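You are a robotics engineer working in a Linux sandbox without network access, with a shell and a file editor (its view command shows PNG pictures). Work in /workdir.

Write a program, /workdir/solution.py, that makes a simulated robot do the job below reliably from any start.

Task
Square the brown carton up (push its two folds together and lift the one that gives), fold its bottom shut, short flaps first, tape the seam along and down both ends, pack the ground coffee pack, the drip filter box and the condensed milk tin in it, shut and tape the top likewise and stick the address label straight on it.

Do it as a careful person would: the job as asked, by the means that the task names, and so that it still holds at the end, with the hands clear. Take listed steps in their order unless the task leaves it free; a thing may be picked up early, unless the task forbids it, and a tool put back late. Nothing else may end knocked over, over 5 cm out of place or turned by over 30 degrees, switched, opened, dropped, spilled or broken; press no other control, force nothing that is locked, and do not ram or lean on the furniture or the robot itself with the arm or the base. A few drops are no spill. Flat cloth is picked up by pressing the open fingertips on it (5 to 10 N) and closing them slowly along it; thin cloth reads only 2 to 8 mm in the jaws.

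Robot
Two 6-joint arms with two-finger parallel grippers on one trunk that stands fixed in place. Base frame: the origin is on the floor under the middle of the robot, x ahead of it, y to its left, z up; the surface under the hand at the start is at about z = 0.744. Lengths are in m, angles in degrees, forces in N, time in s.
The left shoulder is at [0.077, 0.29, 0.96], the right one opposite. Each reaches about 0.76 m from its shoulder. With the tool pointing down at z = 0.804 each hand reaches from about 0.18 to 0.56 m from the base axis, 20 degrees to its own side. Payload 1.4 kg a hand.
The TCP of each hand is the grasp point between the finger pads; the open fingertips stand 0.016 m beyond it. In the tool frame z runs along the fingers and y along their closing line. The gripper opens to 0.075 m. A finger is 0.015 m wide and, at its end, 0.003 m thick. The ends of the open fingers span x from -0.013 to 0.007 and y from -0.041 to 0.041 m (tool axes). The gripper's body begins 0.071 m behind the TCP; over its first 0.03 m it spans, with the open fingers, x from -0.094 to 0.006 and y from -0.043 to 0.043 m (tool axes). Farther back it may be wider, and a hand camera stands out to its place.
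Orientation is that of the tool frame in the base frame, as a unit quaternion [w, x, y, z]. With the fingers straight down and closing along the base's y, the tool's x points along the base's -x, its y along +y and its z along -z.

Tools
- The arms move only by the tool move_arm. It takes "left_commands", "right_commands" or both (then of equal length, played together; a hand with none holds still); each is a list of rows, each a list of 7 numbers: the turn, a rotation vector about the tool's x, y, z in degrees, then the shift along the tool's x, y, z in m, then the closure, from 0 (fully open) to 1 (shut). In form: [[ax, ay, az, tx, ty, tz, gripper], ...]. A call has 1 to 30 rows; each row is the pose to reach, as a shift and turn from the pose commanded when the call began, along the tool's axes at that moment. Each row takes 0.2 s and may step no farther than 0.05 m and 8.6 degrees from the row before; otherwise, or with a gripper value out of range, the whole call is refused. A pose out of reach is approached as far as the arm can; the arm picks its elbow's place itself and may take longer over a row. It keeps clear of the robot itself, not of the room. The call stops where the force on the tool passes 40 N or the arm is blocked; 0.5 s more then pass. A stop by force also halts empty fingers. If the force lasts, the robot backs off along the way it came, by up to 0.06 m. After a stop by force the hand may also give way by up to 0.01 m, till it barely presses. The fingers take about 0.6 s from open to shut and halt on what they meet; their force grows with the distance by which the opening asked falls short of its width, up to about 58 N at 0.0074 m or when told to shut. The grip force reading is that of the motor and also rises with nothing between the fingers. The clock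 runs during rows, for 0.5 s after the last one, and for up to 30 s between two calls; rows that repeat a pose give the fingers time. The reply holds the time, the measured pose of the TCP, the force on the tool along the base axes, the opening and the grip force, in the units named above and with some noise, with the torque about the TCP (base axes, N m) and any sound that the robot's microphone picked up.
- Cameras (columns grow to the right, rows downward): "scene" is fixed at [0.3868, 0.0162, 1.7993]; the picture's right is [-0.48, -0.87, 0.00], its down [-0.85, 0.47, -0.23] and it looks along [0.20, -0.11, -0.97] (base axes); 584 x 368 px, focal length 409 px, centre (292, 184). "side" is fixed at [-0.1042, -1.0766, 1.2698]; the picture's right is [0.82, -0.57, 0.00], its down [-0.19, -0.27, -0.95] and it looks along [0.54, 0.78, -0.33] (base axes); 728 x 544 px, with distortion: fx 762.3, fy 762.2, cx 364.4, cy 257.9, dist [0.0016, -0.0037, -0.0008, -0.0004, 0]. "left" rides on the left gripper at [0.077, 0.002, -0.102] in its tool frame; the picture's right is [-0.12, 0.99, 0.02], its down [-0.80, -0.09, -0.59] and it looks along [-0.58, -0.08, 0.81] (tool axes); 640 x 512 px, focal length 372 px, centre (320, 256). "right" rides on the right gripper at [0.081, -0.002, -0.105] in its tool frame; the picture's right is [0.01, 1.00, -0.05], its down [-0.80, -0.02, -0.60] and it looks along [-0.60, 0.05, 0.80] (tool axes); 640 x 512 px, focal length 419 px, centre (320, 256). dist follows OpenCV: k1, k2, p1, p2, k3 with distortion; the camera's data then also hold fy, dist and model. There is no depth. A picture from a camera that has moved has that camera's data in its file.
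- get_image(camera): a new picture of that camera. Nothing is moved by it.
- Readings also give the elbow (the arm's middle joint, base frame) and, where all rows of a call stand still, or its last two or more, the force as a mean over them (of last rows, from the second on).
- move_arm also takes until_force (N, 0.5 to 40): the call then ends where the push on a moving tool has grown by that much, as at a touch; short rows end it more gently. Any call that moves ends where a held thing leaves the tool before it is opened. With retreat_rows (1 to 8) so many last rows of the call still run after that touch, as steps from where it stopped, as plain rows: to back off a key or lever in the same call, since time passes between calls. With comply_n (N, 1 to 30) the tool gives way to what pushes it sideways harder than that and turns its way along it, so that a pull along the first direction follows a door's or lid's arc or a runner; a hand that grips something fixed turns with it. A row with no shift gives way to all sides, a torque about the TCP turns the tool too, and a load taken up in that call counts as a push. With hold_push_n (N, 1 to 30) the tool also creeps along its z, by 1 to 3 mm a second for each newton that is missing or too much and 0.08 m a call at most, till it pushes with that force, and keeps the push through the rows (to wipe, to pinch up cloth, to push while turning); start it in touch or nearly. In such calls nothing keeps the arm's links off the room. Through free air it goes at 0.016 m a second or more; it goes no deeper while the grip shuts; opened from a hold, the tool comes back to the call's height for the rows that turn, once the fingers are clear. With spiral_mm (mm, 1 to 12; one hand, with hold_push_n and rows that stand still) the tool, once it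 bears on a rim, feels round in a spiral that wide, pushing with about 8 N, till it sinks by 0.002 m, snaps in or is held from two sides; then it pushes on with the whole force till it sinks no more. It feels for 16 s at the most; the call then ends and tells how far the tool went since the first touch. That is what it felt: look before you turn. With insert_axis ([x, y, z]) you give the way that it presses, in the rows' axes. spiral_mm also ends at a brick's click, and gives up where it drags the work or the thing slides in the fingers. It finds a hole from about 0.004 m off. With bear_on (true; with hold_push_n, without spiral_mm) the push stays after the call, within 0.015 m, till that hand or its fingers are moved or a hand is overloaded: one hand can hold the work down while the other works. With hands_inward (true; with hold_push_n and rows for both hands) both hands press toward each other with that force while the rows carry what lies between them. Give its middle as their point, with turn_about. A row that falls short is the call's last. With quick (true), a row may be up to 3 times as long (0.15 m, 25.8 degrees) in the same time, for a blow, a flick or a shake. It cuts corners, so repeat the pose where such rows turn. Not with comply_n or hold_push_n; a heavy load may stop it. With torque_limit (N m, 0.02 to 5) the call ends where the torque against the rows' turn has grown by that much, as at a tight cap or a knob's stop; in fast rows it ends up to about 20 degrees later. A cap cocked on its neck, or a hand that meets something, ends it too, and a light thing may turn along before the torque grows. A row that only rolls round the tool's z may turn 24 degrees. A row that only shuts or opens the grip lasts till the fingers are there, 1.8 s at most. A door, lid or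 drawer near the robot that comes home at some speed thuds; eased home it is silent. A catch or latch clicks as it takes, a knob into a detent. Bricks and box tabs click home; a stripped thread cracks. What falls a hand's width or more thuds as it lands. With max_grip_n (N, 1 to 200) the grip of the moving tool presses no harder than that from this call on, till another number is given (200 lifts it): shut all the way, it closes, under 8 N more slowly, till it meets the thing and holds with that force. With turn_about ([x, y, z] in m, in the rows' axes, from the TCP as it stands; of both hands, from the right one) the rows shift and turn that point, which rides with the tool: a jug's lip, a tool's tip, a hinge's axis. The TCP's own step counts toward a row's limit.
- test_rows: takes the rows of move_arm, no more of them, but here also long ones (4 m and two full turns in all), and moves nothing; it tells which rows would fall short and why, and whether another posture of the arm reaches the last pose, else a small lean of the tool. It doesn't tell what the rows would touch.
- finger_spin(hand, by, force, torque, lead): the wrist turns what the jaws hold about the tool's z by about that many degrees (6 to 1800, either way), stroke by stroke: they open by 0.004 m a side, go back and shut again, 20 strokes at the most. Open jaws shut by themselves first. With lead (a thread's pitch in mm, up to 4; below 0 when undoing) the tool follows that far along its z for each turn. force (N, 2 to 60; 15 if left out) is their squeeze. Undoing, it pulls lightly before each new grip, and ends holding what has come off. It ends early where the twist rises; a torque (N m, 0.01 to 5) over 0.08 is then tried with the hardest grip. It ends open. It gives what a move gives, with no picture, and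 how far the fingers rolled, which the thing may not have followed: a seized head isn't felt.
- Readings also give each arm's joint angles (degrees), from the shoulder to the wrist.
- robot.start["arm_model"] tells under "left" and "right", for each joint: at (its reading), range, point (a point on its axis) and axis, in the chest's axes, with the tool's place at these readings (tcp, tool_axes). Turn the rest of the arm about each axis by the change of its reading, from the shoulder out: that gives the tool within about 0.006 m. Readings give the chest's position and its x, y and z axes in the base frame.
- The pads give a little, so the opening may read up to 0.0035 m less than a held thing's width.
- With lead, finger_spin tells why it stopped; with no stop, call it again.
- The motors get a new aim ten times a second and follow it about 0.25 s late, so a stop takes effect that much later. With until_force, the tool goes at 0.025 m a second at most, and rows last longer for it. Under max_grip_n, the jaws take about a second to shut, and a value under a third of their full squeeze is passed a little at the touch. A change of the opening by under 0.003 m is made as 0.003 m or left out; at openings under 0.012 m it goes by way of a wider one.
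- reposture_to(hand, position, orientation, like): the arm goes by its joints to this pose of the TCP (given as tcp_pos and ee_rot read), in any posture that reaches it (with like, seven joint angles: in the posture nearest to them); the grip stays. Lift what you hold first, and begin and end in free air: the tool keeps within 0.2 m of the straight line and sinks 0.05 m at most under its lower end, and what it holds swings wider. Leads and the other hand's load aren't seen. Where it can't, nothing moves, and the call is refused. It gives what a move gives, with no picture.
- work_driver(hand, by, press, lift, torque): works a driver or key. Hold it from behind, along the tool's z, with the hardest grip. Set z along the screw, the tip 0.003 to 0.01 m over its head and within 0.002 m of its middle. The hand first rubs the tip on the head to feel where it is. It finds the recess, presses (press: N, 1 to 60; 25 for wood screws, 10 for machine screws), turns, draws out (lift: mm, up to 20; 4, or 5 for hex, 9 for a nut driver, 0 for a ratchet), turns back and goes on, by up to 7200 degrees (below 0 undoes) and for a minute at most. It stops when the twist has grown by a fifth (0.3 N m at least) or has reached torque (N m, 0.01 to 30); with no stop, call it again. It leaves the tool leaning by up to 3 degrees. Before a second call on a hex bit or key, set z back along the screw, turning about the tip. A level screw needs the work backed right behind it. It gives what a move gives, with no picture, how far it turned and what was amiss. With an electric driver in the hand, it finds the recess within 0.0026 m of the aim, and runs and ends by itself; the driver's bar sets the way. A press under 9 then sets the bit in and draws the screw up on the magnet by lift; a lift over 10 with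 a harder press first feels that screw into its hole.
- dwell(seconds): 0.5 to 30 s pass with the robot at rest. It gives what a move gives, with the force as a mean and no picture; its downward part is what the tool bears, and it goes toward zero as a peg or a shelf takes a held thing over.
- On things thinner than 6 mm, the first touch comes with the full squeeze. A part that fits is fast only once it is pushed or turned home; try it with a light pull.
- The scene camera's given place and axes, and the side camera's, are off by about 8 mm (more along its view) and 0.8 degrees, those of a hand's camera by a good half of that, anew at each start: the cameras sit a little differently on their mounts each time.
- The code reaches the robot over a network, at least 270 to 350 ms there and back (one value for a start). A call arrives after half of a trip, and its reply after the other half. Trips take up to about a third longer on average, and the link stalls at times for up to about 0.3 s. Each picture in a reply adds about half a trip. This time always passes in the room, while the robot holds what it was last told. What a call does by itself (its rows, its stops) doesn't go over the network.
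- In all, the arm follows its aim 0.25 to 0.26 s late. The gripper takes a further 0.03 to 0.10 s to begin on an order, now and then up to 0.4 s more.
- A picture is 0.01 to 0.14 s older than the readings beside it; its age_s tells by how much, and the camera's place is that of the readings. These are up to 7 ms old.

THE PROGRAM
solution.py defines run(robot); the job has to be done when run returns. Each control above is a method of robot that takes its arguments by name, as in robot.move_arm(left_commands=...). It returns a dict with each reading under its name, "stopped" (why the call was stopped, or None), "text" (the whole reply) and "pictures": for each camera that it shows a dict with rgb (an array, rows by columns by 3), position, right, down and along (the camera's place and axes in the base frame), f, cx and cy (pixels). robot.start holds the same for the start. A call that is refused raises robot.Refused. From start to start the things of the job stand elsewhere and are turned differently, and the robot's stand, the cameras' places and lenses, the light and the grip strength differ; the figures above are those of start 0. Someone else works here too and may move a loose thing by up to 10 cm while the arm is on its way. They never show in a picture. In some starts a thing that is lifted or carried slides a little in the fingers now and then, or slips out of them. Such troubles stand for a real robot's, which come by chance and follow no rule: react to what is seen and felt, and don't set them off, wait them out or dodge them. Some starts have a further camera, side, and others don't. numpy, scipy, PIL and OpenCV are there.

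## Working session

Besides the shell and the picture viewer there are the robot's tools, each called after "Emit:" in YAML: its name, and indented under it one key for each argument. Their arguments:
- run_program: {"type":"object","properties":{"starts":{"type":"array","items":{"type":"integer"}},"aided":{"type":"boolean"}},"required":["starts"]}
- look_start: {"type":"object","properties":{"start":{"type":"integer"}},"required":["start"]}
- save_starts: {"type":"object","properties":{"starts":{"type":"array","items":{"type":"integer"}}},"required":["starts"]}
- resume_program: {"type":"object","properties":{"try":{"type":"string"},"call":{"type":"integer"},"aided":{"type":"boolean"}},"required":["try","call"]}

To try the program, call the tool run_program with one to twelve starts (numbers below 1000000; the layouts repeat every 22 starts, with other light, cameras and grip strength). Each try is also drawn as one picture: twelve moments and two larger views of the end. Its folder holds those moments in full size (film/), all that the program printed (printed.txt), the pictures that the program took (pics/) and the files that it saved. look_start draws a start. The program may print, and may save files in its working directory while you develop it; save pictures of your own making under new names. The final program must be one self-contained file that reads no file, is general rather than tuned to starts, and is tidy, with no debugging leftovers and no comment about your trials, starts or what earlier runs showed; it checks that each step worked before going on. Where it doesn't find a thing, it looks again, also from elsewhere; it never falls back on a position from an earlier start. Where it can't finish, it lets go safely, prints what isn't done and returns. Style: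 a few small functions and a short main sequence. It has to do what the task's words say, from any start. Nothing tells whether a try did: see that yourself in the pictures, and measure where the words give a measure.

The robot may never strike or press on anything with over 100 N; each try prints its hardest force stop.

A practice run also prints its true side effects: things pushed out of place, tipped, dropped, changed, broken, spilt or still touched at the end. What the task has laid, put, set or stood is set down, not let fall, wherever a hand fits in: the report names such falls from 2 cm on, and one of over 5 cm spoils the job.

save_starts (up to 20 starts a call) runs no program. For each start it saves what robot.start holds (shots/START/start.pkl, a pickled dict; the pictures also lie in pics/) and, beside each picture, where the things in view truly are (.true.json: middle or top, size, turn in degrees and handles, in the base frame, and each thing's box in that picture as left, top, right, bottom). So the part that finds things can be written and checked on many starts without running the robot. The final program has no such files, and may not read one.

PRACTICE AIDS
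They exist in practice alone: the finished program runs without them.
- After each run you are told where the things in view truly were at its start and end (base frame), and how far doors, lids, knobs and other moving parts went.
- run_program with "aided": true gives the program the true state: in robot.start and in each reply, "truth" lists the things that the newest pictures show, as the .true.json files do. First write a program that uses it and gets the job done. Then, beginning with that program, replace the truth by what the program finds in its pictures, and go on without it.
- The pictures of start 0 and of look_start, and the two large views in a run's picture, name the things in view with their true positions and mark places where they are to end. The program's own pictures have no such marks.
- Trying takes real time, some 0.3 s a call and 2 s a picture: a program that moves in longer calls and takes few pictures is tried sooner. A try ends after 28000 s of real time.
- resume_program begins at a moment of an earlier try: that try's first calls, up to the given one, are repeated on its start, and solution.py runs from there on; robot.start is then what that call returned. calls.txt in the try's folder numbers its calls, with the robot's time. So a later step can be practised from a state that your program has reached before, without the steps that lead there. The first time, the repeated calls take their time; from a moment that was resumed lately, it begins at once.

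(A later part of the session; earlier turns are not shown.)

```bash
cd /workdir && cat src/c_*.py src/d_*.py src/e_*.py src/f_*.py
```

```text
# ---------------------------------------------------------------- pictures

class Picture:
    """A picture with its camera: `told` is the pose in its data, `pose` the corrected one."""

    def __init__(self, data):
        self.rgb = cv2.GaussianBlur(np.float32(data["rgb"]), (0, 0), 0.8) + 4
        R = Rotation.from_matrix(np.stack([data["right"], data["down"], data["along"]], 1)).as_matrix()
        self.told = self.pose = Pose(data["position"], R)
        self.f, self.centre = data["f"], np.array([data["cx"], data["cy"]]) - 0.5
        self.hidden = np.zeros(self.rgb.shape[:2], np.uint8)

    def project(self, points, pose=None):
        seen = (pose or self.pose).inverse()(points)
        return seen[..., :2] / np.maximum(seen[..., 2:], 0.02) * self.f + self.centre

    def rays(self, pixels):
        """Directions, in the camera's axes, through these pixels."""
        flat = (np.asarray(pixels) - self.centre) / self.f
        return np.concatenate([flat, np.ones_like(flat[..., :1])], -1)

    def sample(self, image, points):
        """The image's values where it shows a grid of points; nan outside the picture."""
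        pixels = np.float32(self.project(points))
        return cv2.remap(np.float32(image), pixels[..., 0], pixels[..., 1], cv2.INTER_LINEAR, borderValue=[np.nan] * 3)

    def cover(self, solids, grow=0):
        """Mask of what convex solids, each given by its corners, cover in the picture."""
        mask = np.zeros(self.rgb.shape[:2], np.uint8)
        for corners in solids:
            if self.pose.inverse()(corners)[:, 2].max() > 0.02:
                cv2.fillConvexPoly(mask, cv2.convexHull(np.int32(self.project(corners).round())), 1)
        return cv2.dilate(mask, np.ones((2 * grow + 1,) * 2))

    def tints(self):
        """Warmth (red over blue) and greenness of each pixel, against the grey of the room."""
        red, green, blue = np.log(self.rgb).transpose(2, 0, 1)
        warm, lime = red - blue, green - (red + blue) / 2
        grey = warm < np.percentile(warm, 10) + 0.25
        return warm - np.median(warm[grey]), lime - np.median(lime[grey])

    def cardness(self):
        """High on brown card, low on grey; nan on strong colours and behind the arms."""
        warm, lime = self.tints()
        vivid = np.uint8((warm > 0.95) | (lime > 0.2) | (lime < -0.12))
        vivid = cv2.dilate(cv2.morphologyEx(vivid, cv2.MORPH_OPEN, np.ones((5, 5))), np.ones((7, 7)))
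        return np.where(vivid | self.hidden, np.nan, self.rgb[..., 0] * (1 - np.exp(-warm)))


def find_edges(picture, image, points, along, outward, reach):
    """Pixels within `reach` of a model's edge points where the image falls most steeply outward."""
    at = picture.project(points)
    tangent = picture.project(points + 1e-3 * along) - at
    normal = np.c_[tangent[:, 1], -tangent[:, 0]] / np.linalg.norm(tangent, axis=1)[:, None]
    normal *= np.sign((normal * (picture.project(points + 1e-3 * outward) - at)).sum(1))[:, None]
    steps = np.arange(-reach, reach + 0.1, 0.5)
    lines = at[:, None] + normal[:, None] * steps[:, None]
    values = ndimage.map_coordinates(image, [lines[..., 1], lines[..., 0]], order=1, cval=np.nan)
    fall = np.nan_to_num(values[:, :-2] - values[:, 2:])
    best = np.clip(fall.argmax(1), 1, fall.shape[1] - 2)
    before, peak, after = (fall[np.arange(len(at)), best + k] for k in (-1, 0, 1))
    found = (peak > 3) & (before > 0) & (after > 0) & (peak >= np.maximum(before, after))
    offset = steps[best + 1] + 0.25 * (before - after) / np.minimum(before - 2 * peak + after, -1e-6)
    return found, (at + normal * offset[:, None])[found], normal[found]


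def box_corners(x, y, z):
    return np.array([(a, b, c) for a in x for b in y for c in z], float)


def hand_solids(pose, gap):
    """The fingers, body and camera of a hand as convex solids."""
    half = gap / 2
    finger = np.r_[box_corners((-0.013, 0.007), (half, half + 0.004), (TIP,)),
                   box_corners((-0.075, 0.007), (half, half + 0.034), (-0.071,))]
    return [pose(part) for part in (finger, finger * [1, -1, 1],
                                    box_corners((-0.094, 0.007), (-0.05, 0.05), (-0.071, -0.1)),
                                    box_corners((-0.08, -0.008), (-0.036, 0.036), (-0.1, -0.2)),
                                    box_corners((0.0, 0.105), (-0.016, 0.016), (-0.098, -0.135)))]


def arm_solids(arm):
    _, places, directions = arm.chain(arm.joints(arm.pose))
    places[5] -= 0.075 * arm.sign * directions[4]  # the wrist's motor stands out
    cube = box_corners(*[(-0.04, 0.04)] * 3)
    return hand_solids(arm.pose, arm.gap) + [np.r_[a + cube, b + cube] for a, b in zip(places[1:], places[2:])]


def ground_grid(z, step=0.003):
    """Points of the level plane at height z over the whole workplace."""
    x, y = np.meshgrid(np.arange(0.0, 0.95, step), np.arange(-0.8, 0.55, step), indexing="ij")
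    return np.stack([x, y, np.full_like(x, z)], -1)


# ---------------------------------------------------------------- calibration on the flat carton

FLAT_MIDDLE = np.array([0.0755, 0, 0.0127])


def flat_outline():
    """Points on the flat carton's upper edges, the ways along and out of them; the slots come last.

    The frame lies on the table under the middle of the lower long wall, x toward the fold that lifts.
    """
    edges = [((-0.111, -0.045), (-0.111, 0.045), -X, 8), ((0.262, -0.048), (0.262, 0.048), X, 8)]
    for s in (1, -1):
        edges += [((-0.107, s * 0.1232), (0.037, s * 0.1232), s * Y, 14),
                  ((0.043, s * 0.1267), (0.258, s * 0.1267), s * Y, 20),
                  ((-0.1071, s * 0.05), (-0.1071, s * 0.123), -X, 8), ((0.2581, s * 0.053), (0.2581, s * 0.126), X, 8)]
    edges += [((x, s * 0.056), (x, s * 0.123), out, 6) for s in (1, -1) for x, out in ((0.0374, X), (0.0429, -X))]
    flat = np.concatenate([np.linspace(a, b, count + 2)[1:-1] for a, b, _, count in edges])
    outward = np.concatenate([[out] * count for _, _, out, count in edges])
    return np.c_[flat, np.interp(flat[:, 0], [-0.11, 0.04], [0.0075, 0.0127])], np.cross(outward, Z), outward


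def match_flat(picture, carton, reaches, leeway):
    """Fits the camera's pose to the flat carton; returns the matched points, pixels and normals."""
    points, along, outward = flat_outline()
    image, start, x = picture.cardness(), picture.pose, np.zeros(6)
    for reach in reaches:
        use = slice(None if reach * np.linalg.norm(start.p - carton.p) / picture.f < 0.004 else -24)
        found, pixels, normals = find_edges(picture, image, carton(points[use]), along[use] @ carton.R.T,
                                            outward[use] @ carton.R.T, reach)
        model = points[use][found]

        def misfit(x):
            return np.r_[((picture.project(carton(model), start.nudged(x)) - pixels) * normals).sum(1),
                         x / np.repeat(leeway, 3) * reach / 6]

        fit = least_squares(misfit, x, loss="cauchy", f_scale=reach / 5, max_nfev=20)
        x, picture.pose = fit.x, start.nudged(fit.x)
    good = np.abs(fit.fun[:-6]) < 1.2
    return model[good], pixels[good], normals[good]


def find_flat(picture, table):
    """Rough pose of the flat carton in the scene picture."""
    step = 0.003
    grid = ground_grid(table + FLAT_MIDDLE[2], step)
    warm, lime = picture.tints()
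    card = np.where(picture.hidden, 0, np.where((np.abs(warm - 0.58) < 0.25) & (np.abs(lime - 0.03) < 0.11), 1, -1))
    card = np.nan_to_num(picture.sample(card, grid))
    u, v = np.mgrid[-85:86, -85:86] * step
    best = (-np.inf,)
    for yaw in range(-180, 0, 4):
        along, across = np.abs(np.stack([u, v], -1) @ turn(yaw * Z)[:2, :2]).transpose(2, 0, 1)
        beyond = np.maximum(along - 0.183, across - 0.125)
        kernel = np.float32(beyond < 0) - ((beyond >= 0) & (beyond < 0.02))
        score = cv2.filter2D(card, -1, kernel / np.abs(kernel).sum(), borderType=cv2.BORDER_CONSTANT)
        best = max(best, (score.max(), yaw, *grid.reshape(-1, 3)[score.argmax(), :2]))
    if best[0] < 0.35:
        raise Failed("the flat carton was not found")

    def slot_darkness(pose):
        x, y = np.meshgrid(np.arange(0.022, 0.058, 0.002), np.r_[-0.11:-0.06:0.005, 0.06:0.11:0.005])
        shade = picture.sample(np.where(picture.hidden, np.nan, picture.rgb[..., 0]),
                               pose(np.stack([x, y, 0 * x + FLAT_MIDDLE[2]], -1)))
        return np.nansum(np.median(shade, 1) - shade.min(1))

    _, yaw, x, y = best
    return max((level(x, y, table, yaw + half) @ Pose(-FLAT_MIDDLE * X) for half in (0, 180)), key=slot_darkness)


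def carton_seen(picture, guess, reaches, leeway):
    """Pose of the flat carton as this picture's camera has it, and the matches behind it."""
    camera = picture.pose
    matches = match_flat(picture, guess, reaches, leeway)
    seen, picture.pose = camera @ picture.pose.inverse() @ guess, camera
    middle = seen(FLAT_MIDDLE)
    return level(*middle, heading(seen.R[:, 0])) @ Pose(-FLAT_MIDDLE), matches


def viewpoints(arm, carton, count):
    """Joint angles, as unlike as can be, from which the hand camera sees the flat carton."""
    random, middle, found = np.random.default_rng(0), carton(FLAT_MIDDLE), []
    for _ in range(4000):
        R = turn(random.uniform(-100, 100) * Z) @ turn(random.uniform(-55, 35) * Y) @ turn(random.uniform(-40, 40) * X) @ DOWN
        pose = Pose(middle - R @ (unit([-0.55, 0, 0.83]) * random.uniform(0.33, 0.42) + arm.mount.p), R)
        q, parts = arm.joints(pose), pose([[0, 0, 0], [0.1, 0, -0.12], [-0.09, 0, -0.08], [-0.045, 0, -0.2]])
        if (min((q - JOINT_LOW).min(), (JOINT_HIGH - q).min()) > 12 and 30 < q[4] < 150 and q[2] > 55
                and parts[:, 2].min() > middle[2] + 0.14 and parts[:, 0].min() > 0.2 and parts[:, 1].max() < 0.28
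                and ((parts - middle)[:, :2] @ unit(middle[:2])).max() < 0.08):
            found.append(q)
    found = np.array(found)
    chosen = [found[np.abs(found - found.mean(0)).sum(1).argmin()]]
    while len(chosen) < count:
        apart = np.linalg.norm((found[:, None] - np.array(chosen)) * [1, 1, 1, 1, 1, 0.6], axis=2).min(1)
        chosen.append(found[apart.argmax()])
    return sorted(chosen, key=lambda q: q[5])


FINGER_ENDS = np.array([[0.0055, -0.0392, TIP], [0.0055, 0.0392, TIP]])


def find_fingertips(arm, pictures):
    """Pixels of the open fingers' ends: the one place that never shows card."""
    card = np.max([picture.rgb[..., 0] - picture.rgb[..., 2] for picture in pictures], 0)
    tips = []
    for end, root in zip(*(pictures[0].project(FINGER_ENDS + shift, arm.mount) for shift in (0 * Z, -0.01 * Z))):
        patch = cv2.resize(cv2.getRectSubPix(card, (91, 91), tuple(end)), None, fx=4, fy=4)
        low, high = np.percentile(patch, [3, 70])
        labels, _ = ndimage.label(patch < (low + high) / 2)
        finger = np.argwhere(labels == np.bincount(labels[labels > 0]).argmax())[:, ::-1]
        forward = finger @ unit(end - root)
        tips.append(end + (finger[forward > forward.max() - 8].mean(0) + 0.5) / 4 - 45.5)
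    return np.array(tips)


def fit_errors(arms, views, tips, scene, carton):
    """Fits both arms' errors, the scene camera's and the carton's pose to all matched pictures."""
    spread = np.array([1.2, 1.2, 1.2, 4, 3, 3, 0.2, 0.6, 25, 25, 25, 3, 3, 8, 0.5, 0.5, 0.5])
    usual = np.eye(17)[7]

    def off(picture, camera, placed, model, pixels, normals):
        return 0.25 * ((picture.project(placed(model), camera) - pixels) * normals).sum(1)

    def misfit(x):
        placed = carton.nudged(np.r_[x[:3], 0, 0, x[3]])
        parts = [off(scene[0], scene[0].told.nudged(x[4:10]), placed, *scene[1]) * 4,
                 x[4:10] / [5, 5, 12, 0.6, 0.6, 0.6]]
        for arm, error in zip(arms, x[10:].reshape(2, -1)):
            arm.error = error
            parts += [off(picture, arm.camera_pose(picture), placed, *matches) for picture, matches in views[arm]]
            parts += [(error - usual) / spread, (arm.true_pose(arm.home).p - arm.chain(arm.home)[0].p) / 0.008,
                      2 * (views[arm][0][0].project(FINGER_ENDS, arm.mount.nudged(error[11:])) - tips[arm]).ravel()]
        return np.concatenate(parts)

    fit = least_squares(misfit, np.zeros(44), x_scale="jac", max_nfev=6)
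    fit = least_squares(misfit, fit.x, x_scale="jac", loss="soft_l1", max_nfev=12)
    if np.median(np.abs(misfit(fit.x))) > 0.6:
        raise Failed("the cameras and arms could not be matched up")
    return carton.nudged(np.r_[fit.x[:3], 0, 0, fit.x[3]]), fit.x[4:10]


# ---------------------------------------------------------------- the workplace

PARK = {"left": np.array([2, -35, 100, 80, 90, 0.0]), "right": np.array([-20, -35, 100, 80, 90, 0.0])}


class Cell:
    """The robot and what it knows of its workplace."""

    def __init__(self, robot):
        self.robot = robot
        self.arms = self.left, self.right = Arm(robot, "left"), Arm(robot, "right")
        self.left.pair = self.right.pair = self.arms
        self.scene_error = np.zeros(6)
        self.table = 0.74
        self.carton = None

    def park(self, *arms):
        move({arm: arm.swing(PARK[arm.side]) for arm in arms or self.arms})
        for arm in arms or self.arms:
            arm.resync()

    def look(self, arm=None):
        """A picture from an arm's camera, or else from the scene camera, with the arms masked."""
        if arm:
            picture = arm.look()
            solids = arm_solids(arm)[:3] + arm_solids(self.left if arm is self.right else self.right)
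        else:
            picture = Picture(self.robot.get_image(camera="scene")["pictures"]["scene"])
            picture.pose = picture.told.nudged(self.scene_error)
            solids = arm_solids(self.left) + arm_solids(self.right)
        picture.hidden = picture.cover(solids, 3)
        return picture


def calibrate(cell):
    """Finds the flat carton and, with it as a target, the errors of the arms and cameras."""
    cell.park()
    scene = cell.look()
    carton = find_flat(scene, cell.table)
    scene_matches = match_flat(scene, carton, (6, 4, 3), (15, 1))
    views, tips = {}, {}
    for arm in cell.arms:
        pictures = []
        for q in viewpoints(arm, carton, 9):
            arm.go(*arm.swing(q), OPEN, OPEN)
            pictures.append(cell.look(arm))
        cell.park(arm)
        tips[arm] = find_fingertips(arm, pictures)
        for picture in pictures:
            picture.hidden = cv2.dilate(picture.hidden, np.ones((31, 31)))
        matched = [(picture, match_flat(picture, carton, (70, 45, 25, 12, 6, 4, 3), (20, 4))) for picture in pictures]
        views[arm] = [view for view in matched if len(view[1][0]) > 45]
        if len(views[arm]) < 4:
            raise Failed("the hand cameras did not make out the carton")
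    cell.carton, cell.scene_error = fit_errors(cell.arms, views, tips, (scene, scene_matches), carton)
    cell.table = cell.carton.p[2]


# ---------------------------------------------------------------- things and the room between them

class Thing:
    """A box, or an upright cylinder, about the origin of its pose."""

    def __init__(self, pose, size, is_round=False):
        self.pose, self.half, self.is_round = pose, np.array(size) / 2, is_round

    def distance(self, points):
        off = np.abs(self.pose.inverse()(points))
        if self.is_round:
            off = np.c_[np.hypot(off[:, 0], off[:, 1]), 0 * off[:, 1], off[:, 2]]
        return np.linalg.norm(np.maximum(off - self.half, 0), axis=1).min()


TRUNK = Thing(Pose((0, 0, 0.88)), (0.3, 0.84, 0.06))
HAND_POINTS = np.concatenate([np.linspace(part[:, None], part, 7).reshape(-1, 3)
                              for part in hand_solids(Pose(), OPENING)])
HAND_POINTS = HAND_POINTS[np.unique(HAND_POINTS // 0.012, axis=0, return_index=True)[1]]


def clearance(points, things):
    return min(thing.distance(points) for thing in things)
```

```bash
cd /workdir && cat src/h_*.py src/i_*.py src/j_*.py src/z_dev.py dev/stub.py
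```

```text
# ---------------------------------------------------------------- folding the flaps
# The erected carton's frame lies in the middle of its upper opening: x to the right along the seam, y away.

HINGE = {"front": level(0, -0.075, 0, 0), "right": level(0.11, 0, -0.0035, 90),
         "back": level(0, 0.075, 0, 180), "left": level(-0.11, 0, -0.0035, -90)}
POINT = np.array([-0.003, 0, TIP])
RIGHT_TILT = turn(33 * X) @ axes(-0.38 * X - Z, -Y)
LEFT_TILT = axes(1.1 * X - Z, -X)
PRESS_TILT = axes(0.8 * X - Z, -X)


def flap(name, angle):
    return HINGE[name] @ Pose(R=turn(-angle * X))


def stroke(box, R, *places, y=0.0, point=POINT):
    """Tool poses that lead the fingertips through places (x, z) of the carton."""
    return [box @ placing(point, np.array([x, y, z]), R) for x, z in places]


def roll(box, name, start, end):
    """Tool poses that turn a long flap, held by its left end, from one angle to another."""
    way = 1 if name == "back" else -1
    hold = Pose((0.097 * way, 0, 0.057), axes((-way, 0, -0.33), -Z))
    return [box @ flap(name, angle) @ hold for angle in np.linspace(start, end, 6)]


def fold_short_flaps(cell, box):
    """Slides the carton to `box`, creases both short flaps and leaves the right hand holding them down."""
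    left, right = cell.arms
    steady = Pose((-0.07, -0.075, 0.055), axes(X - Z, -X))
    left.fly(cell.carton @ steady @ Pose(-0.08 * Z), OPEN)
    left.go(cell.carton @ steady, SHUT, SHUT, box @ steady, speed=0.07, spin=15, max_grip_n=200)
    cell.carton = box
    first, *push = stroke(box, RIGHT_TILT, (0.15, 0.12), (0.14, 0.058), (0.048, 0.056), (0.045, 0.03), (0.06, -0.006))
    right.fly(first, SHUT)
    right.go(*push, speed=0.06)
    SNAP('a')

    right.go(*stroke(box, RIGHT_TILT, (0.09, 0.08), (0.14, 0.04), (0.14, -0.012), (0.115, -0.012)), speed=0.1)
    left.go(0.5, 0.5, left.aim @ Pose(-0.07 * Z), SHUT, *stroke(box, LEFT_TILT, (-0.15, 0.1), (-0.14, 0.058)))
    move({left: stroke(box, LEFT_TILT, (-0.048, 0.055), (-0.045, 0.027), (-0.075, 0)),
          right: stroke(box, RIGHT_TILT, (0.103, -0.015), (0.103, -0.015), (0.115, -0.015))}, speed=0.05)
    SNAP('b')

    right.go(*stroke(box, RIGHT_TILT, (0.14, -0.004), (0.135, 0.08)), OPEN)
    right.go(*stroke(box, RIGHT_TILT, (-0.01, 0.11), (-0.05, 0.02), (-0.052, -0.003), y=0.005,
                     point=POINT + 0.04 * Y), speed=0.08)
    SNAP('c')


def fold_long_flaps(cell, goal):
    """Rolls both long flaps in, slides the carton to `goal` and leaves the left hand holding it shut."""
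    (left, right), box = cell.arms, cell.carton

    def pinch(first, *rest):
        left.go(0.3, first @ Pose(-0.06 * Z))
        left.go(first, SHUT, SHUT, speed=0.08)
        left.go(*rest, speed=0.05)

    left.go(*stroke(box, LEFT_TILT, (-0.15, 0.06)))
    pinch(*roll(box, "back", 0, 42))
    SNAP('d')
    right.go(right.aim @ Pose(-0.14 * Z), speed=0.1)
    cell.park(right)
    left.go(*roll(box, "back", 42, 82), speed=0.05)
    SNAP('e')
    left.go(*roll(box, "back", 82, 42), 0.5, 0.5, speed=0.08)
    left.go(left.aim @ Pose(-0.06 * Z))
    pinch(*roll(box, "front", 0, 82))
    SNAP('f')
    left.go(*roll(box, "front", 82, 70), roll(goal, "front", 70, 70)[0], speed=0.07, spin=20)
    cell.carton = goal
    above, touching, pinned = map(right.eased, stroke(goal, RIGHT_TILT, (0.05, 0.09), (0.05, 0.025), (0.05, 0.003), y=-0.025))
    right.fly(above, SHUT, touching)
    move({left: roll(goal, "front", 80, 80)[:1], right: [pinned, right.pressing(pinned, -7 * Z)]}, speed=0.04)
    left.go(0.85, 0.85, left.aim @ Pose(-0.06 * Z), speed=0.06)
    SNAP('g')
    press_shut(cell, 0.015)
    right.go(pinned, above)
    SNAP('h')


def press_shut(cell, aside=0.0):
    """Holds both long flaps down with the open left hand, which may come from a little aside."""
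    left = cell.left
    *way, shut = [cell.carton @ placing(POINT, np.array(point), PRESS_TILT) for point in (
        (-0.15, 0, 0.06), (-0.13, aside, 0.085), (-0.04, aside, 0.08), (-0.04, aside, 0.05), (-0.04, 0, 0.035), (-0.04, 0, 0.004))]
    left.go(way[0], OPEN, *way[1:3])
    left.go(*way[3:], shut, left.pressing(shut, -16 * Z), speed=0.05)


# ---------------------------------------------------------------- taping
# The tape gun's frame lies in its roller: x from the handle to the nose, y to the side of the roll.

ROLLER = 0.0125
SHUT_BOX = np.array([0.1118, 0.0768, 0.002])  # half length, half width and top of the shut carton


def gun_grip(way):
    """The hand on the gun's handle, its camera toward the nose (1) or away from it (-1)."""
    return Pose((-0.2, 0.032, -0.004), axes(turn(-22 * Y) @ -Z, way * X))


def take_gun(cell, gun, way):
    """Lifts the gun with the right hand; returns the hand's pose in the gun's frame."""
    arm, pose = cell.right, gun @ gun_grip(way)
    arm.fly(arm.eased(pose + 0.2 * Z), OPEN, arm.eased(pose + 0.1 * Z))
    pick(arm, pose, 200)
    held = gun.inverse() @ arm.pose
    held.p[1] = 0.032
    arm.load = (5.6, held.inverse()([-0.1, 0.05, 0]))
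    arm.go(arm.eased(pose + 0.05 * Z), arm.eased(pose + 0.15 * Z), speed=0.1)
    return held


def lay_gun(cell, gun, held):
    arm, pose = cell.right, gun @ held
    arm.fly(arm.eased(pose + 0.2 * Z), arm.eased(pose + 0.1 * Z), pose + 0.03 * Z, speed=0.14)
    arm.go(pose, speed=0.04)
    arm.load = Arm.load
    arm.go(pose, OPEN, OPEN, arm.eased(pose + 0.06 * Z), arm.eased(pose + 0.18 * Z))


def tape_seam(cell, held):
    """Rolls tape up the right end, along the seam and down the left end, while the left hand holds the carton."""
    (left, right), box = cell.arms, cell.carton
    end, _, top = SHUT_BOX

    def at(x, z, facing, lean, force, off=0.0):
        """The aim that presses the roller on the point (x, z) of a face turned `facing` degrees from the top."""
        normal = turn(facing * Y) @ Z
        gun = Pose([x, 0, z] + (ROLLER + off) * normal, turn(-lean * Y) @ axes(-Y, -Z))
        return right.pressing(box @ gun @ held, -force * box.R @ normal, held.inverse().p)

    right.fly(at(end, 0.06, 90, 15, 0, 0.08), at(end, -0.068, 90, 15, 0, 0.03))
    SNAP('i')
    right.go(at(end, -0.068, 90, 15, 0), at(end, -0.068, 90, 15, 6), at(end, -0.012, 90, 15, 6),
             *[at(end, top, facing, 15, 1) for facing in (90, 60, 30, 0)],
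             at(end - 0.01, top, 0, 15, 7), at(0.025, top, 0, 5, 7), speed=0.035)
    SNAP('j')
    hold = box @ placing(POINT, np.array([-0.05, 0.055, top]), axes(turn(-50 * Z) @ turn(-68 * Y) @ -Z, -Z))
    left.go(*stroke(box, PRESS_TILT, (-0.04, 0.004), (-0.07, 0.03)), SHUT, hold + 0.03 * Z, speed=0.1)
    left.go(hold, left.pressing(hold, -15 * Z), speed=0.05)
    SNAP('k'); MARK('half')
    right.go(at(-0.04, top, 0, 35, 7), at(0.01 - end, top, 0, 52, 7), speed=0.035, spin=20)
    SNAP('l')
    right.go(at(-end, top, 0, 53, 3), at(-end - 0.03, top, 0, 53, 0), at(-end, -0.028, -90, 53, 0, 0.018),
             at(-end, -0.028, -90, 53, 0), at(-end, -0.028, -90, 53, 5), speed=0.035)
    SNAP('m')
    right.go(at(-end, -0.07, -90, 53, 5), speed=0.035)
    SNAP('n'); MARK('down')
    right.go(at(-end, -0.072, -90, 45, 4), at(-end, -0.072, -90, 40, 0), speed=0.05, spin=15)
    SNAP('n')
    right.go(at(-end, -0.06, -90, 35, 0, 0.04), at(-end, 0.06, -90, 25, 0, 0.06), speed=0.08, spin=20)
    SNAP('o')
    left.go(hold, hold + 0.04 * Z + 0.05 * box.R[:, 1])
    cell.park(left)
    right.go(at(0.1, top, 0, 15, 0, 0.07))


# ---------------------------------------------------------------- packing

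# name: place along the carton, lean of the hand along it and toward the wall that the thing goes to, grip force
PACKING = {"ground coffee pack": (0.005, (0, 16), 15),
           "drip filter box": (-0.056, (15, -15), 10),
           "condensed milk tin": (0.005, (0, -15), 25)}
FLOOR = 0.0075


def top_grips(thing, leans, offsets=(0,)):
    """Ways to hold a thing by its top, in its own frame, for each lean along and across the jaws."""
    step = 30 if thing.is_round else 90 if thing.half[0] < 0.033 else 180
    return [Pose((off, 0, thing.half[2] - 0.01), turn(spin * Z) @ turn(across * X) @ turn(along * Y) @ DOWN)
            for off in offsets for spin in range(0, 360, step) for along, across in leans]


def grip_merit(arm, pose, obstacles):
    """Above 0 where the hand can be at this pose; 1 where it has room and reach to spare."""
    margin = arm.margin(pose) / 12 - 0.3
    return margin if margin < 0 else min(margin, clearance(pose(HAND_POINTS), obstacles) / 0.015 - 0.2, 1)


def pick(arm, pose, force):
    """Grips at this pose; tells whether something is between the fingers."""
    shift = arm.settle(pose @ Pose(-0.04 * Z))
    arrived = arm.go(pose + shift, speed=0.05)
    return arrived and arm.go(SHUT, SHUT, max_grip_n=force) and arm.gap > 0.015


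def plan_relay(cell, thing, final_grips, obstacles):
    """An arm, its grip and a free place to which it can bring the thing for the right hand to pack it."""
    rim = box_corners((-1, 0, 1), (-1, 0, 1), (0,)) * thing.half
    places = []
    for x, y, yaw in np.mgrid[0.3:0.56:0.025, -0.15:0.13:0.025, 0:180:20].reshape(3, -1).T:
        place = level(x, y, thing.pose.p[2], yaw)
        room = min(cell.inside(place(rim)) / 0.01, clearance(place(rim), obstacles) / 0.02 - 0.5)
        if room > 0:
            places.append((min(room, max(grip_merit(cell.right, place @ grip, obstacles) for grip in final_grips)), place))
    places = sorted(places, key=lambda entry: -entry[0])[:80]
    leans = [(along, across) for along in (0, 12, -12, 24, -24, 36, -36) for across in (0, 8, -8, 16, -16)]
    best = (0,)
    for arm in cell.arms:
        for grip in top_grips(thing, leans, (0, 0.025, -0.025) if thing.half[0] > 0.045 else (0,)):
            upright = grip.R[2, 2] ** 2 * (1 - 2 * abs(grip.R[2, 1])) * (1 - 15 * abs(grip.p[0]))
            first = grip_merit(arm, thing.pose @ grip, obstacles)
            for merit, place in places:
                if min(first, merit) * upright > best[0]:
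                    merit = min(first, merit, grip_merit(arm, place @ grip, obstacles)) * upright
                    best = max(best, (merit, arm, grip, place), key=lambda entry: entry[0])
    if best[0] <= 0:
        raise Failed("no way to bring a thing within reach")
    return best[1:]


def relay(cell, thing, final_grips, obstacles, force):
    arm, grip, place = plan_relay(cell, thing, final_grips, obstacles)
    arm.fly(arm.eased(thing.pose @ grip + 0.11 * Z), OPEN)
    if pick(arm, thing.pose @ grip, force):
        arm.go(arm.eased(arm.aim + 0.04 * Z), arm.eased(arm.aim + 0.1 * Z), speed=0.1)
        arm.fly(arm.eased(place @ grip + 0.1 * Z), speed=0.12)
        arm.go(arm.eased(place @ grip + 0.03 * Z), place @ grip, speed=0.06)
    arm.go(OPEN, OPEN, arm.eased(arm.aim + 0.04 * Z), arm.eased(arm.aim + 0.12 * Z))
    cell.park(arm)


def stow(cell, name, thing, grip):
    """Takes the thing with the right hand and sets it down in the carton."""
    arm, (x, (along, across), force) = cell.right, PACKING[name]
    tilt = turn(across * X) @ turn(along * Y) @ DOWN
    foot = (Pose(R=tilt) @ grip.inverse())(box_corners(*np.outer(thing.half, (-1, 1))))[:, 2].min()

    def over(share, height):
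        """Tool pose with the thing's foot at this height over the table, that share of the way to its wall."""
        place = (x * (0.5 + share / 2), share * y, cell.table + height - foot - cell.carton.p[2])
        return arm.eased(cell.carton @ Pose(place, tilt))

    arm.fly(arm.eased(thing.pose @ grip + 0.2 * Z), OPEN, arm.eased(thing.pose @ grip + 0.11 * Z))
    if pick(arm, thing.pose @ grip, force):
        y = np.sign(across) * (0.056 - arm.gap / 2)
        arm.go(*[arm.eased(arm.aim + rise * Z) for rise in (0.04, 0.12, 0.22)], speed=0.1)
        arm.fly(over(0.3, 0.215), speed=0.12)
        arm.go(over(0.3, 0.15), over(0.5, 0.1), over(1, 0.058), speed=0.08)
        arm.go(over(1, FLOOR), speed=0.04)
        arm.go(*[max(1 - (arm.gap + 0.012) / OPENING, OPEN)] * 2, over(0.8, 0.05), speed=0.06)
        arm.go(over(0.3, 0.12), over(0.3, 0.19))
    else:
        arm.go(OPEN, OPEN, arm.eased(arm.aim + 0.2 * Z))
    cell.park(arm)


def pack(cell, name):
    _, (along, _), force = PACKING[name]
    for _ in range(3):
        thing = find_thing(cell, name)
        obstacles = cell.obstacles(name)
        grips = top_grips(thing, [(along, 0)])
        grip = max(grips, key=lambda grip: grip_merit(cell.right, thing.pose @ grip, obstacles))
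        if grip_merit(cell.right, thing.pose @ grip, obstacles) > 0:
            return stow(cell, name, thing, grip)
        relay(cell, thing, grips, obstacles, force)


def SNAP(*a): pass
def MARK(*a): pass
"""dev only: perception from truth"""
import sol; from sol import *; from exp import true_box; from harness import log,I
def install(p,c):
    def tt(n): t=p.T[n]; return Thing(level(*t['centre'][:2],c.table+t['size'][2]/2,t['yaw']),t['size'],'tin' in n)
    def find_thing(cell,name):
        p.snap('f','scene','side'); cell.carton=true_box(p,c,0.105); log(name,p.T[name]['centre'],p.T[name]['yaw']); return tt(name)
    def obstacles(s,name):
        t=p.T['address label']
        return [tt(n) for n in PACKING if n!=name]+[TRUNK,Thing(level(*t['centre'][:2],c.table+.04,t['yaw']),(.13,.16,.08)),Thing(c.carton,(.224,.154,.152)),Thing(Pose((0,0,c.table-1.012)),(9,9,2))]
    sol.find_thing=find_thing; sol.Cell.obstacles=obstacles; sol.Cell.inside=lambda s,P:P[:,0].min()-0.28
```

```bash
cd /workdir && cat dev/harness.py dev/exp.py dev/dry.py dev/b.sh dev/show.sh dev/util.py solution.py
```

```text
"""dev only: logging proxy, checkpoints"""
import pickle,glob,os,sys,time,numpy as np,cv2
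np.set_printoptions(precision=3,suppress=True,linewidth=200)
def I(v): return ','.join(str(int(round(x))) for x in v)
LOG=[None]
def log(*a):
    with open('log.txt','a') as f: print(*a,file=f)
class Proxy:
    def __init__(s,robot):
        s.r=robot; s.start=robot.start; s.Refused=robot.Refused; s.n=0; s.T={}; s.cell=None; s.tag='p'; s.gauge=None; s.seen={}
        s.upd(robot.start)
    def upd(s,r):
        for t in r.get('truth',[]): s.T[t['name']]=t; s.seen[t['name']]=s.n
    def __getattr__(s,name):
        if name.startswith('__') or name=='dry': raise AttributeError(name)
        def f(**kw):
            s.save(s.n); s.n+=1; r=getattr(s.r,name)(**kw); s.upd(r)
            if name=='get_image':
                c=kw['camera']; p=r['pictures'][c]; fn=f'{s.n:03d}_{s.tag}_{c}'
                cv2.imwrite(fn+'.png',p['rgb'][...,::-1])
                pickle.dump(dict({k:v for k,v in p.items() if k!='rgb'},T=dict(s.T),cell=s.dump()),open(fn+'.pkl','wb'))
            else:
                L=[]
                for a in (s.cell.arms if s.cell else []):
                    h=a.side
                    if h+'_tcp_pos' in r:
                        a.note(r); e=''
                        if h+'_commands' in kw:
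                            row=kw[h+'_commands'][-1]; from sol import turn,turn_of
                            w=a.chain(a.wanted)[0]; e=f"d={I((a.reading.p-w.p)*1000)}/{w.distance(a.reading)[1]:.0f}"
                            if not r['stopped']:
                                with open('stiff.txt','a') as fh: print(a.sign,*a.joints(a.command@type(a.command)(row[3:6],turn(row[:3]))),*a.joints(a.reading),*a.force,*r.get(h+'_torque',[0,0,0]),file=fh)
                        if e or kw.get('hand')==h: L.append(f"{h[0]} {I(a.pose.p*1000)} {e} F={I(a.force)} g={a.gap*1000:.0f}")
                extra=[l for l in r['text'].split('\n') if l and not l.startswith(('time_s','left_','right_','chest','left joints allow','right joints allow','stops so far'))]
                log(f"#{s.n}"+('' if name=='move_arm' else ' '+name[:5]),' | '.join(L),*[x.replace(' hand out of reach, approached as far as the arm can',' OOR')[:130] for x in extra])
            return r
        return f
    def dump(s):
        c=s.cell
        if c is None: return None
        for o in (c,*c.arms): o.robot=None
        b=pickle.dumps(c)
        for o in (c,*c.arms): o.robot=s
        return b
    def save(s,name):
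        os.makedirs('st',exist_ok=True); pickle.dump(dict(cell=s.dump(),n=s.n,T=s.T,gauge=s.gauge),open(f'st/state_{name}.pkl','wb'))
    def mark(s,name): s.save(name); s.save(s.n); log('MARK',name,s.n)
    def snap(s,tag,*cams):
        s.tag=tag
        for c in cams or ('side',):
            try: s.get_image(camera=c)
            except s.Refused: pass
        s.tag='p'; log('  ',tag,s.carton())
    def carton(s):
        T=s.T; c=T.get('brown carton')
        if c is None: return ''
        return f"[{I(np.array(c['centre'])*1000)} yaw {c['yaw']:.0f} tilt {c['tilt']}{'' if s.seen['brown carton']==s.n else ' old'}] "+' '.join(''.join(w[0] for w in k.split()[2:])+f"={t['now']:.0f}" for k,t in sorted(T.items()) if 'now' in t and abs(t['now'])>1 and not(abs(t['now']-90)<.6 and ('bottom' in k or 'wall' in k)) and s.seen.get(k)==s.n and 'back wall' not in k and not('right wall' in k and s.seen.get('brown carton left wall')==s.n))
def begin(robot,state=None):
    import sol
    p=Proxy(robot)
    if state:
        run,name=state; d=pickle.load(open(sorted(glob.glob(f'/workdir/runs/{run}*/**/state_{name}.pkl',recursive=True))[-1],'rb'))
        p.cell=pickle.loads(d['cell']); p.n=d['n']; p.T={**d['T'],**p.T}; p.gauge=d['gauge']; p.seen={k:0 for k in p.T}
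        for o in (p.cell,*p.cell.arms): o.robot=p
        for a in p.cell.arms: a.pair=p.cell.arms
    else: p.cell=sol.Cell(p)
    return p,p.cell
def loadpic(f):
    import sol
    d=pickle.load(open(f,'rb')); d['rgb']=cv2.imread(f[:-4]+'.png')[...,::-1]; cell=pickle.loads(d['cell']); cam=f[:-4].split('_')[-1]
    class R:
        def get_image(s,camera): return {'pictures':{camera:d}}
    for o in (cell,*cell.arms): o.robot=R()
    return (sol.Picture(d) if cam=='side' else cell.look({'left':cell.left,'right':cell.right}.get(cam))),cell,d['T']
def flat_pose(p,c):
    import sol; from util import flat_truth
    t=p.T['brown carton']; return sol.level(*t['centre'][:2],c.table,t['yaw'])
def hold(p,arm,pose,force=(0,0,0),n=1):
    pass
def rest_of(fn,after,**v):
    import inspect,textwrap,sol
    src=inspect.getsource(fn); head=src[src.index('\n')+1:]; i=head.index(after); i=head.index('\n',i)+1
    import re
    defs=''.join(re.findall(r'    def .*\n(?:(?:        .*)?\n)+',head[:i]))
    exec('def _f():\n'+defs+head[i:]+'\n_f()',dict(vars(sol),**v))
from sol import *
def grip(beta,u=-0.2,w=0,f=1): b=np.radians(beta); return Pose([u,0.032,w],axes([np.sin(b),0,-np.cos(b)],-f*X))
def gun(P,d,l): l=np.radians(l); u=-np.cos(l)*Z-np.sin(l)*d; v=-d*np.cos(l)+Z*np.sin(l); return Pose(P,np.stack([u,v,np.cross(u,v)],1))

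HALF=np.array([0.1118,0.0505,0.0768]); FLAP=0.076
def resting(c,K,bottom=0.127):
    corners=box_corners((0,),(-bottom,0.127),(-HALF[2],HALF[2]))
    return K+(c.table-K(corners)[:,2].min())*Z
def clasp(arm,angle,lam=40,back=0.01):
    n=arm.sign*X; d=turn(-angle*X)@Y; l=np.radians(lam)
    return placing([-0.008,0,TIP],HALF[0]*n-back*d,axes(-n*np.cos(l)+d*np.sin(l),n))
def carry(c,K0,K1,bottom=0.127,F=7,log=print):
    path=[resting(c,K0.toward(K1,s),bottom)+min(s,1-s,0.1)*0.12*Z for s in np.linspace(0,1,11)]
    m,angle=max((min(a.margin(*[K@clasp(a,an) for K in path[::2]]) for a in c.arms),an) for an in range(-180,180,5))
    log('carry',m,angle)
    at=lambda a,K,out=0:K@Pose(out*a.sign*X)@clasp(a,angle)
    move({a:[OPEN,*a.swing(a.solve(at(a,path[0],0.035)+0.1*Z))] for a in c.arms})
    move({a:[at(a,path[0],0.03),at(a,path[0],0.015)] for a in c.arms},speed=0.1)
    press=lambda a,K:a.pressing(at(a,K),-F*a.sign*K.R[:,0])
    move({a:[at(a,path[0]),press(a,path[0])] for a in c.arms},speed=0.03)
    move({a:[press(a,K) for K in path[1:]] for a in c.arms},speed=0.08,spin=20)
    move({a:[at(a,path[-1]),at(a,path[-1],0.03)] for a in c.arms},speed=0.04)
    move({a:[at(a,path[-1],0.04)+0.05*Z] for a in c.arms})
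def tube_truth(p):
    T=p.T; f=np.array(T['brown carton']['centre']); b=np.array(T['brown carton back wall']['centre'])
    return (f+b)/2
def pinch(al,bend,f,x=0,depth=0.025):
    hinge=Pose([x,-0.0505,0.075],turn(bend*X))   # bend>0: inward ; f=+1 camera toward +x
    return hinge@Pose([0,-0.076+depth,0],axes(turn(-al*Z)@Y,f*X))

from scipy.spatial import ConvexHull
from functools import lru_cache
@lru_cache(None)
def hand_faces(gap): return [ConvexHull(s).equations for s in hand_solids(Pose(),gap)]
def clear0(arm,pose,gap,points,fingers=True):
    local=pose.inverse()(points)
    d=[(local@f[:,:3].T+f[:,3]).max(1).min() for f in hand_faces(gap)[0 if fingers else 2:]]
    _,places,dirs=arm.chain(arm.joints(pose)); places[5]-=0.075*arm.sign*dirs[4]
    for a,b in zip(places[2:],places[3:]):
        t=np.clip((points-a)@(b-a)/((b-a)@(b-a)),0,1)
        d.append(np.linalg.norm(points-a-t[:,None]*(b-a),axis=1).min()-0.038)
    return min(d)
def panel(pose,w,h,step=0.012):
    u,v=np.meshgrid(np.linspace(-w/2,w/2,int(w/step)+2),np.linspace(0,h,int(abs(h)/step)+2))
    return pose(np.c_[u.ravel(),0*u.ravel(),v.ravel()])
# hinge frames in the box frame B (origin middle of opening at long hinge height): y inward, z up
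HINGE={'front':level(0,-0.075,0,0),'right':level(0.11,0,-0.0035,90),'back':level(0,0.075,0,180),'left':level(-0.11,0,-0.0035,-90)}
def flap(B,name,a): return B@HINGE[name]@Pose(R=turn(-a*X))
def box_points(B,**angles):
    P=[panel(B@h,0.22 if k in('front','back') else 0.15,-0.17) for k,h in HINGE.items()]
    return np.concatenate(P+[panel(flap(B,k,a),0.216 if k in('front','back') else 0.144,0.076) for k,a in angles.items()])
def hand_points(arm,pose,gap):
    out=[]
    _,places,dirs=arm.chain(arm.joints(pose)); places[5]-=0.075*arm.sign*dirs[4]
    ball=0.038*np.array([unit(v) for v in box_corners(*[(-1,0,1)]*3) if v.any()])
    for a,b in zip(places[2:],places[3:]): out+=[x+ball for x in np.linspace(a,b,5)]
    for s in hand_solids(pose,gap): out+=[s[:,None]*t+s[None]*(1-t) for t in (0.25,0.5)]
    return np.concatenate([o.reshape(-1,3) for o in out])

def beads(a,b,r,n): return np.c_[np.linspace(a,b,n),np.full(n,r)]
HANDB=np.array([[.088,0,-.117,.022],[.04,0,-.125,.012],[-.044,0,-.085,.05],[-.03,0,-.045,.035],[-.012,0,-.015,.02],[-.003,0,.008,.01]])
def balls(arm,pose):
    _,P,D=arm.chain(arm.joints(pose))
    return np.concatenate([beads(P[1],P[2],.045,8),beads(P[2],P[3],.042,8),beads(P[3],P[4],.042,3),beads(P[4],P[4]-.075*arm.sign*D[4],.042,3),beads(P[4],pose([-.044,0,-.12]),.042,2),np.c_[pose(HANDB[:,:3]),HANDB[:,3]]])
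GUNB=np.r_[beads([-.29,.032,0],[-.17,.032,0],.02,5),[[-.105,.059,0,.056],[-.04,.015,0,.03],[0,0,0,.02]]]
def gunballs(G): return np.c_[G(GUNB[:,:3]),GUNB[:,3]]
from scipy.spatial.distance import cdist
def gapb(A,B): return (cdist(A[:,:3],B[:,:3])-A[:,3:]-B[:,3]).min()
def mg(arm,*poses):
    q=np.array([arm.joints(p) for p in poses]); return min((q-JOINT_LOW).min(),(JOINT_HIGH-q).min())
def ideal():
    import pickle
    c=pickle.loads(pickle.load(open('/workdir/runs/045_start3/st/state_229.pkl','rb'))['cell'])
    for a in c.arms: a.error=np.zeros(17)
    return c

POINT=np.array([-0.003,0,TIP])
def tipat(point,R): return placing(POINT,point,R)
def rest(c,box,depth): return box+(c.table-box(box_corners((0,),(-.077,.077),(-depth,FLAP)))[:,2].min())*Z
def true_box(p,c,depth=None):
    T=p.T; t=T['brown carton']; yaw=wrap(t['yaw']+70,180)-70; m=level(*t['centre'],yaw)([0,0.075*(0 if not depth else 1 if depth>.15 else -1),0])
    if depth: return level(m[0],m[1],c.table+depth,yaw)
    return level(m[0],m[1],c.table+.077,yaw)@Pose([0,-.0505,0],turn(90*X))
def stand_up(c,box,goal,depth,p=None):
    L=c.left
    def held(b,bend): return b@HINGE['back']@Pose([0.01,0,0.051],turn(bend*X)@axes([-0.78,0,-1],X))
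    P=held(box,18)
    path=[held(rest(c,box.toward(goal,s),depth)+min(s,0.2)*0.1*Z,18*(1-s)) for s in np.linspace(0.1,1,10)]
    if p: print([round(L.margin(x)) for x in [P@Pose(-0.05*Z),P]+path])
    L.fly(P@Pose(-0.06*Z)+0.06*Z,OPEN,P@Pose(-0.06*Z)); L.go(P,SHUT,SHUT,speed=0.08,max_grip_n=30)
    L.go(*path,speed=0.1,spin=25); L.go(held(goal,0),speed=0.04)
def tg(arm,*poses): return min(min(TRUNK.distance(b[None,:3])-b[3] for b in balls(arm,p)[8:]) for p in poses)
def true_gun(p,c): t=p.T['red tape gun']; return level(*t['centre'][:2],c.table+.029,t['yaw'])@Pose([.141,-.05,0])
def rep(p,c):
    from harness import I
    G=c.right.pose@c.held.inverse(); g=p.T['red tape gun']; B=c.carton
    return f"roller {I(B.inverse()(G.p)*1000)} axis {I(G.R[:,2]@B.R*57)} lean {np.degrees(np.arctan2(*(G.R[:,0]@B.R*[1,0,-1])[::2])):.0f} gun err {I((g['centre']-G([-0.141,0.05,0]))@B.R*1000)}"
"""runs solution.py against an ideal arm; reports reach problems"""
import sys,os,runpy,numpy as np
os.makedirs('/tmp/dry',exist_ok=True); os.chdir('/tmp/dry'); open('log.txt','w')
g=runpy.run_path('/workdir/solution.py'); import harness,sol
from sol import *
P=[]; ob=harness.begin
def begin(r,state=None):
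    p,c=ob(r,state); P.append(p); p.dry=True; return p,c
g['run'].__globals__['begin']=begin
class Fake:
    start={}
    class Refused(Exception): pass
    def get_image(s,camera): raise s.Refused()
    def reposture_to(s,**k): return s.move_arm()
    def dwell(s,**k): return s.move_arm()
    def move_arm(s,**kw):
        r=dict(stopped=None,text='')
        from exp import balls,gapb
        A=P[0].cell.arms; n=max([len(kw.get(a.side+'_commands',[])) for a in A])
        if n:
            Bs=[[balls(a,a.command@Pose(x[3:6],turn(x[:3]))) for x in kw.get(a.side+'_commands',[[0]*7]*n)] for a in A]
            g=[gapb(x,y) for x,y in zip(*Bs)]
            if min(g)<0.01: print('ARMS call',P[0].n,'row',np.argmin(g),'of',n,round(min(g)*1000))
            for a,B in zip(A,Bs):
                g=[min(TRUNK.distance(b[None,:3])-b[3] for b in x[8:]) for x in B]
                if min(g)<0.025: print('TRUNK call',P[0].n,a.side,'row',np.argmin(g),'of',n,round(min(g)*1000))
        for a in P[0].cell.arms:
            rows=kw.get(a.side+'_commands')
            if rows:
                Q=np.array([a.joints(a.command@Pose(x[3:6],turn(x[:3]))) for x in rows]); m=np.minimum(Q-JOINT_LOW,JOINT_HIGH-Q)
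                if m.min()<0.5: print('LIMIT call',P[0].n,a.side,'rows',np.where(m.min(1)<.5)[0][[0,-1]],'of',len(rows),'joint',np.where(m.min(0)<.5)[0])
                low=min(np.concatenate(hand_solids(a.true_pose(q),0.075*(1-x[6]))[2:])[:,2].min() for q,x in zip(Q,rows))-P[0].cell.table
                if low<0.005: print('LOW call',P[0].n,a.side,round(low,3))
            t=a.command@Pose(rows[-1][3:6],turn(rows[-1][:3])) if rows else a.command
            x=Rotation.from_matrix(t.R).as_quat()
            r.update({a.side+'_tcp_pos':t.p,a.side+'_ee_rot':[x[3],*x[:3]],a.side+'_wrist_force':[0,0,0],a.side+'_finger_gap':0.075*(1-rows[-1][6]) if rows else a.gap})
        return r
g['run'](Fake()); print('dry ok',P[0].n)
#!/bin/bash
# build dev/sol.py from src; with stdin text -> experiment solution.py
cd /workdir; cat src/*.py > dev/sol.py
if [ "$1" = x ]; then { echo "import sys; sys.path.insert(0,'/workdir/dev')"; echo "for m in ('sol','harness','exp','stub'): sys.modules.pop(m,None)"; echo "from sol import *"; echo "from harness import *"; cat; } > solution.py; fi
#!/bin/bash
# show.sh cols width pats : log + montage of the newest run
cd /workdir; r=$(ls runs | tail -1); echo $r; cat runs/$r/log.txt; [ -n "$1" ] && python3 dev/mont.py $r "$@" >/dev/null
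import pickle, json, numpy as np, cv2
def load(s):
    d=pickle.load(open(f'/workdir/shots/{s}/start.pkl','rb'))
    seen={}
    for c in d['pictures']:
        for t in json.load(open(f'/workdir/shots/{s}/pics/000_{c}.true.json'))['things']: seen[t['name']]=t
    return d,seen
def proj(p,P):
    D=np.asarray(P,float)-np.array(p['position'])
    z=D@np.array(p['along'])
    return np.stack([p['cx']+p['f']*(D@np.array(p['right']))/z, p['cy']+p.get('fy',p['f'])*(D@np.array(p['down']))/z],-1)
def ortho(p,z,x0=0.0,x1=1.0,y0=-0.8,y1=0.6,res=0.003):
    xs=np.arange(x1,x0,-res); ys=np.arange(y1,y0,-res)
    X,Y=np.meshgrid(xs,ys,indexing='ij')
    uv=proj(p,np.stack([X,Y,np.full_like(X,z)],-1)).astype(np.float32)
    return cv2.remap(p['rgb'],uv[...,0],uv[...,1],cv2.INTER_LINEAR)
def rect(p,c,yaw,half=(0.2,0.12),res=0.0005,grid=0.02,ex=None,ey=None):
    """top view about c: image right = u (yaw), image up = v"""
    a=np.radians(yaw); u=np.array([np.cos(a),np.sin(a),0]); v=np.array([-np.sin(a),np.cos(a),0])
    if ex is not None: u,v=ex,ey
    us=np.arange(-half[0],half[0],res); vs=np.arange(half[1],-half[1],-res)
    U,V=np.meshgrid(us,vs)
    uv=proj(p,np.asarray(c)+U[...,None]*u+V[...,None]*v).astype(np.float32)
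    im=cv2.remap(p['rgb'],uv[...,0],uv[...,1],cv2.INTER_CUBIC)[...,::-1].copy()
    if grid:
        for i in range(-30,31):
            for j in range(-30,31):
                cv2.circle(im,(int((i*grid+half[0])/res),int((half[1]-j*grid)/res)),3 if i%5==0 and j%5==0 else 1,(0,255,0),-1)
    return im
def pk(run,pat):
    import glob
    return pickle.load(open(sorted(glob.glob(f'/workdir/runs/{run}*/{pat}.pkl'))[-1],'rb'))
def flat_truth(T):
    c=T['brown carton']; return np.array([*c['centre'][:2],c['foot_top_z'][0]]),c['yaw']
def flat_truth(T):
    c=T['brown carton inside']; a=np.radians(c['yaw'])
    if 'brown carton' in T: return np.array([*T['brown carton']['centre'][:2],T['brown carton']['foot_top_z'][0]]),c['yaw']
    return np.array(c['top'])+[-0.0445*np.sin(a),0.0445*np.cos(a),-0.078],c['yaw']
import sys; sys.path.insert(0,'/workdir/dev')
for m in ('sol','harness','exp','stub'): sys.modules.pop(m,None)
from sol import *
from harness import *
def run(robot):
    p,c=begin(robot); L,R=c.arms; t=time.process_time()
    calibrate(c); p.mark('cal'); log('cpu',time.process_time()-t)
    p.snap('s','scene')
    for a,b in ((18,45),(45,-25)):
        move({L:L.swing(np.array([a,-30,108,80,90,0.]))+[OPEN],R:R.swing(np.array([b,-30,108,80,90,0.]))+[OPEN]}); p.snap('s','left','right')
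    c.park(); p.mark('end')
    t=p.T['brown carton']; print(I((c.carton.p-[*t['centre'][:2],t['foot_top_z'][0]])*1000))
```

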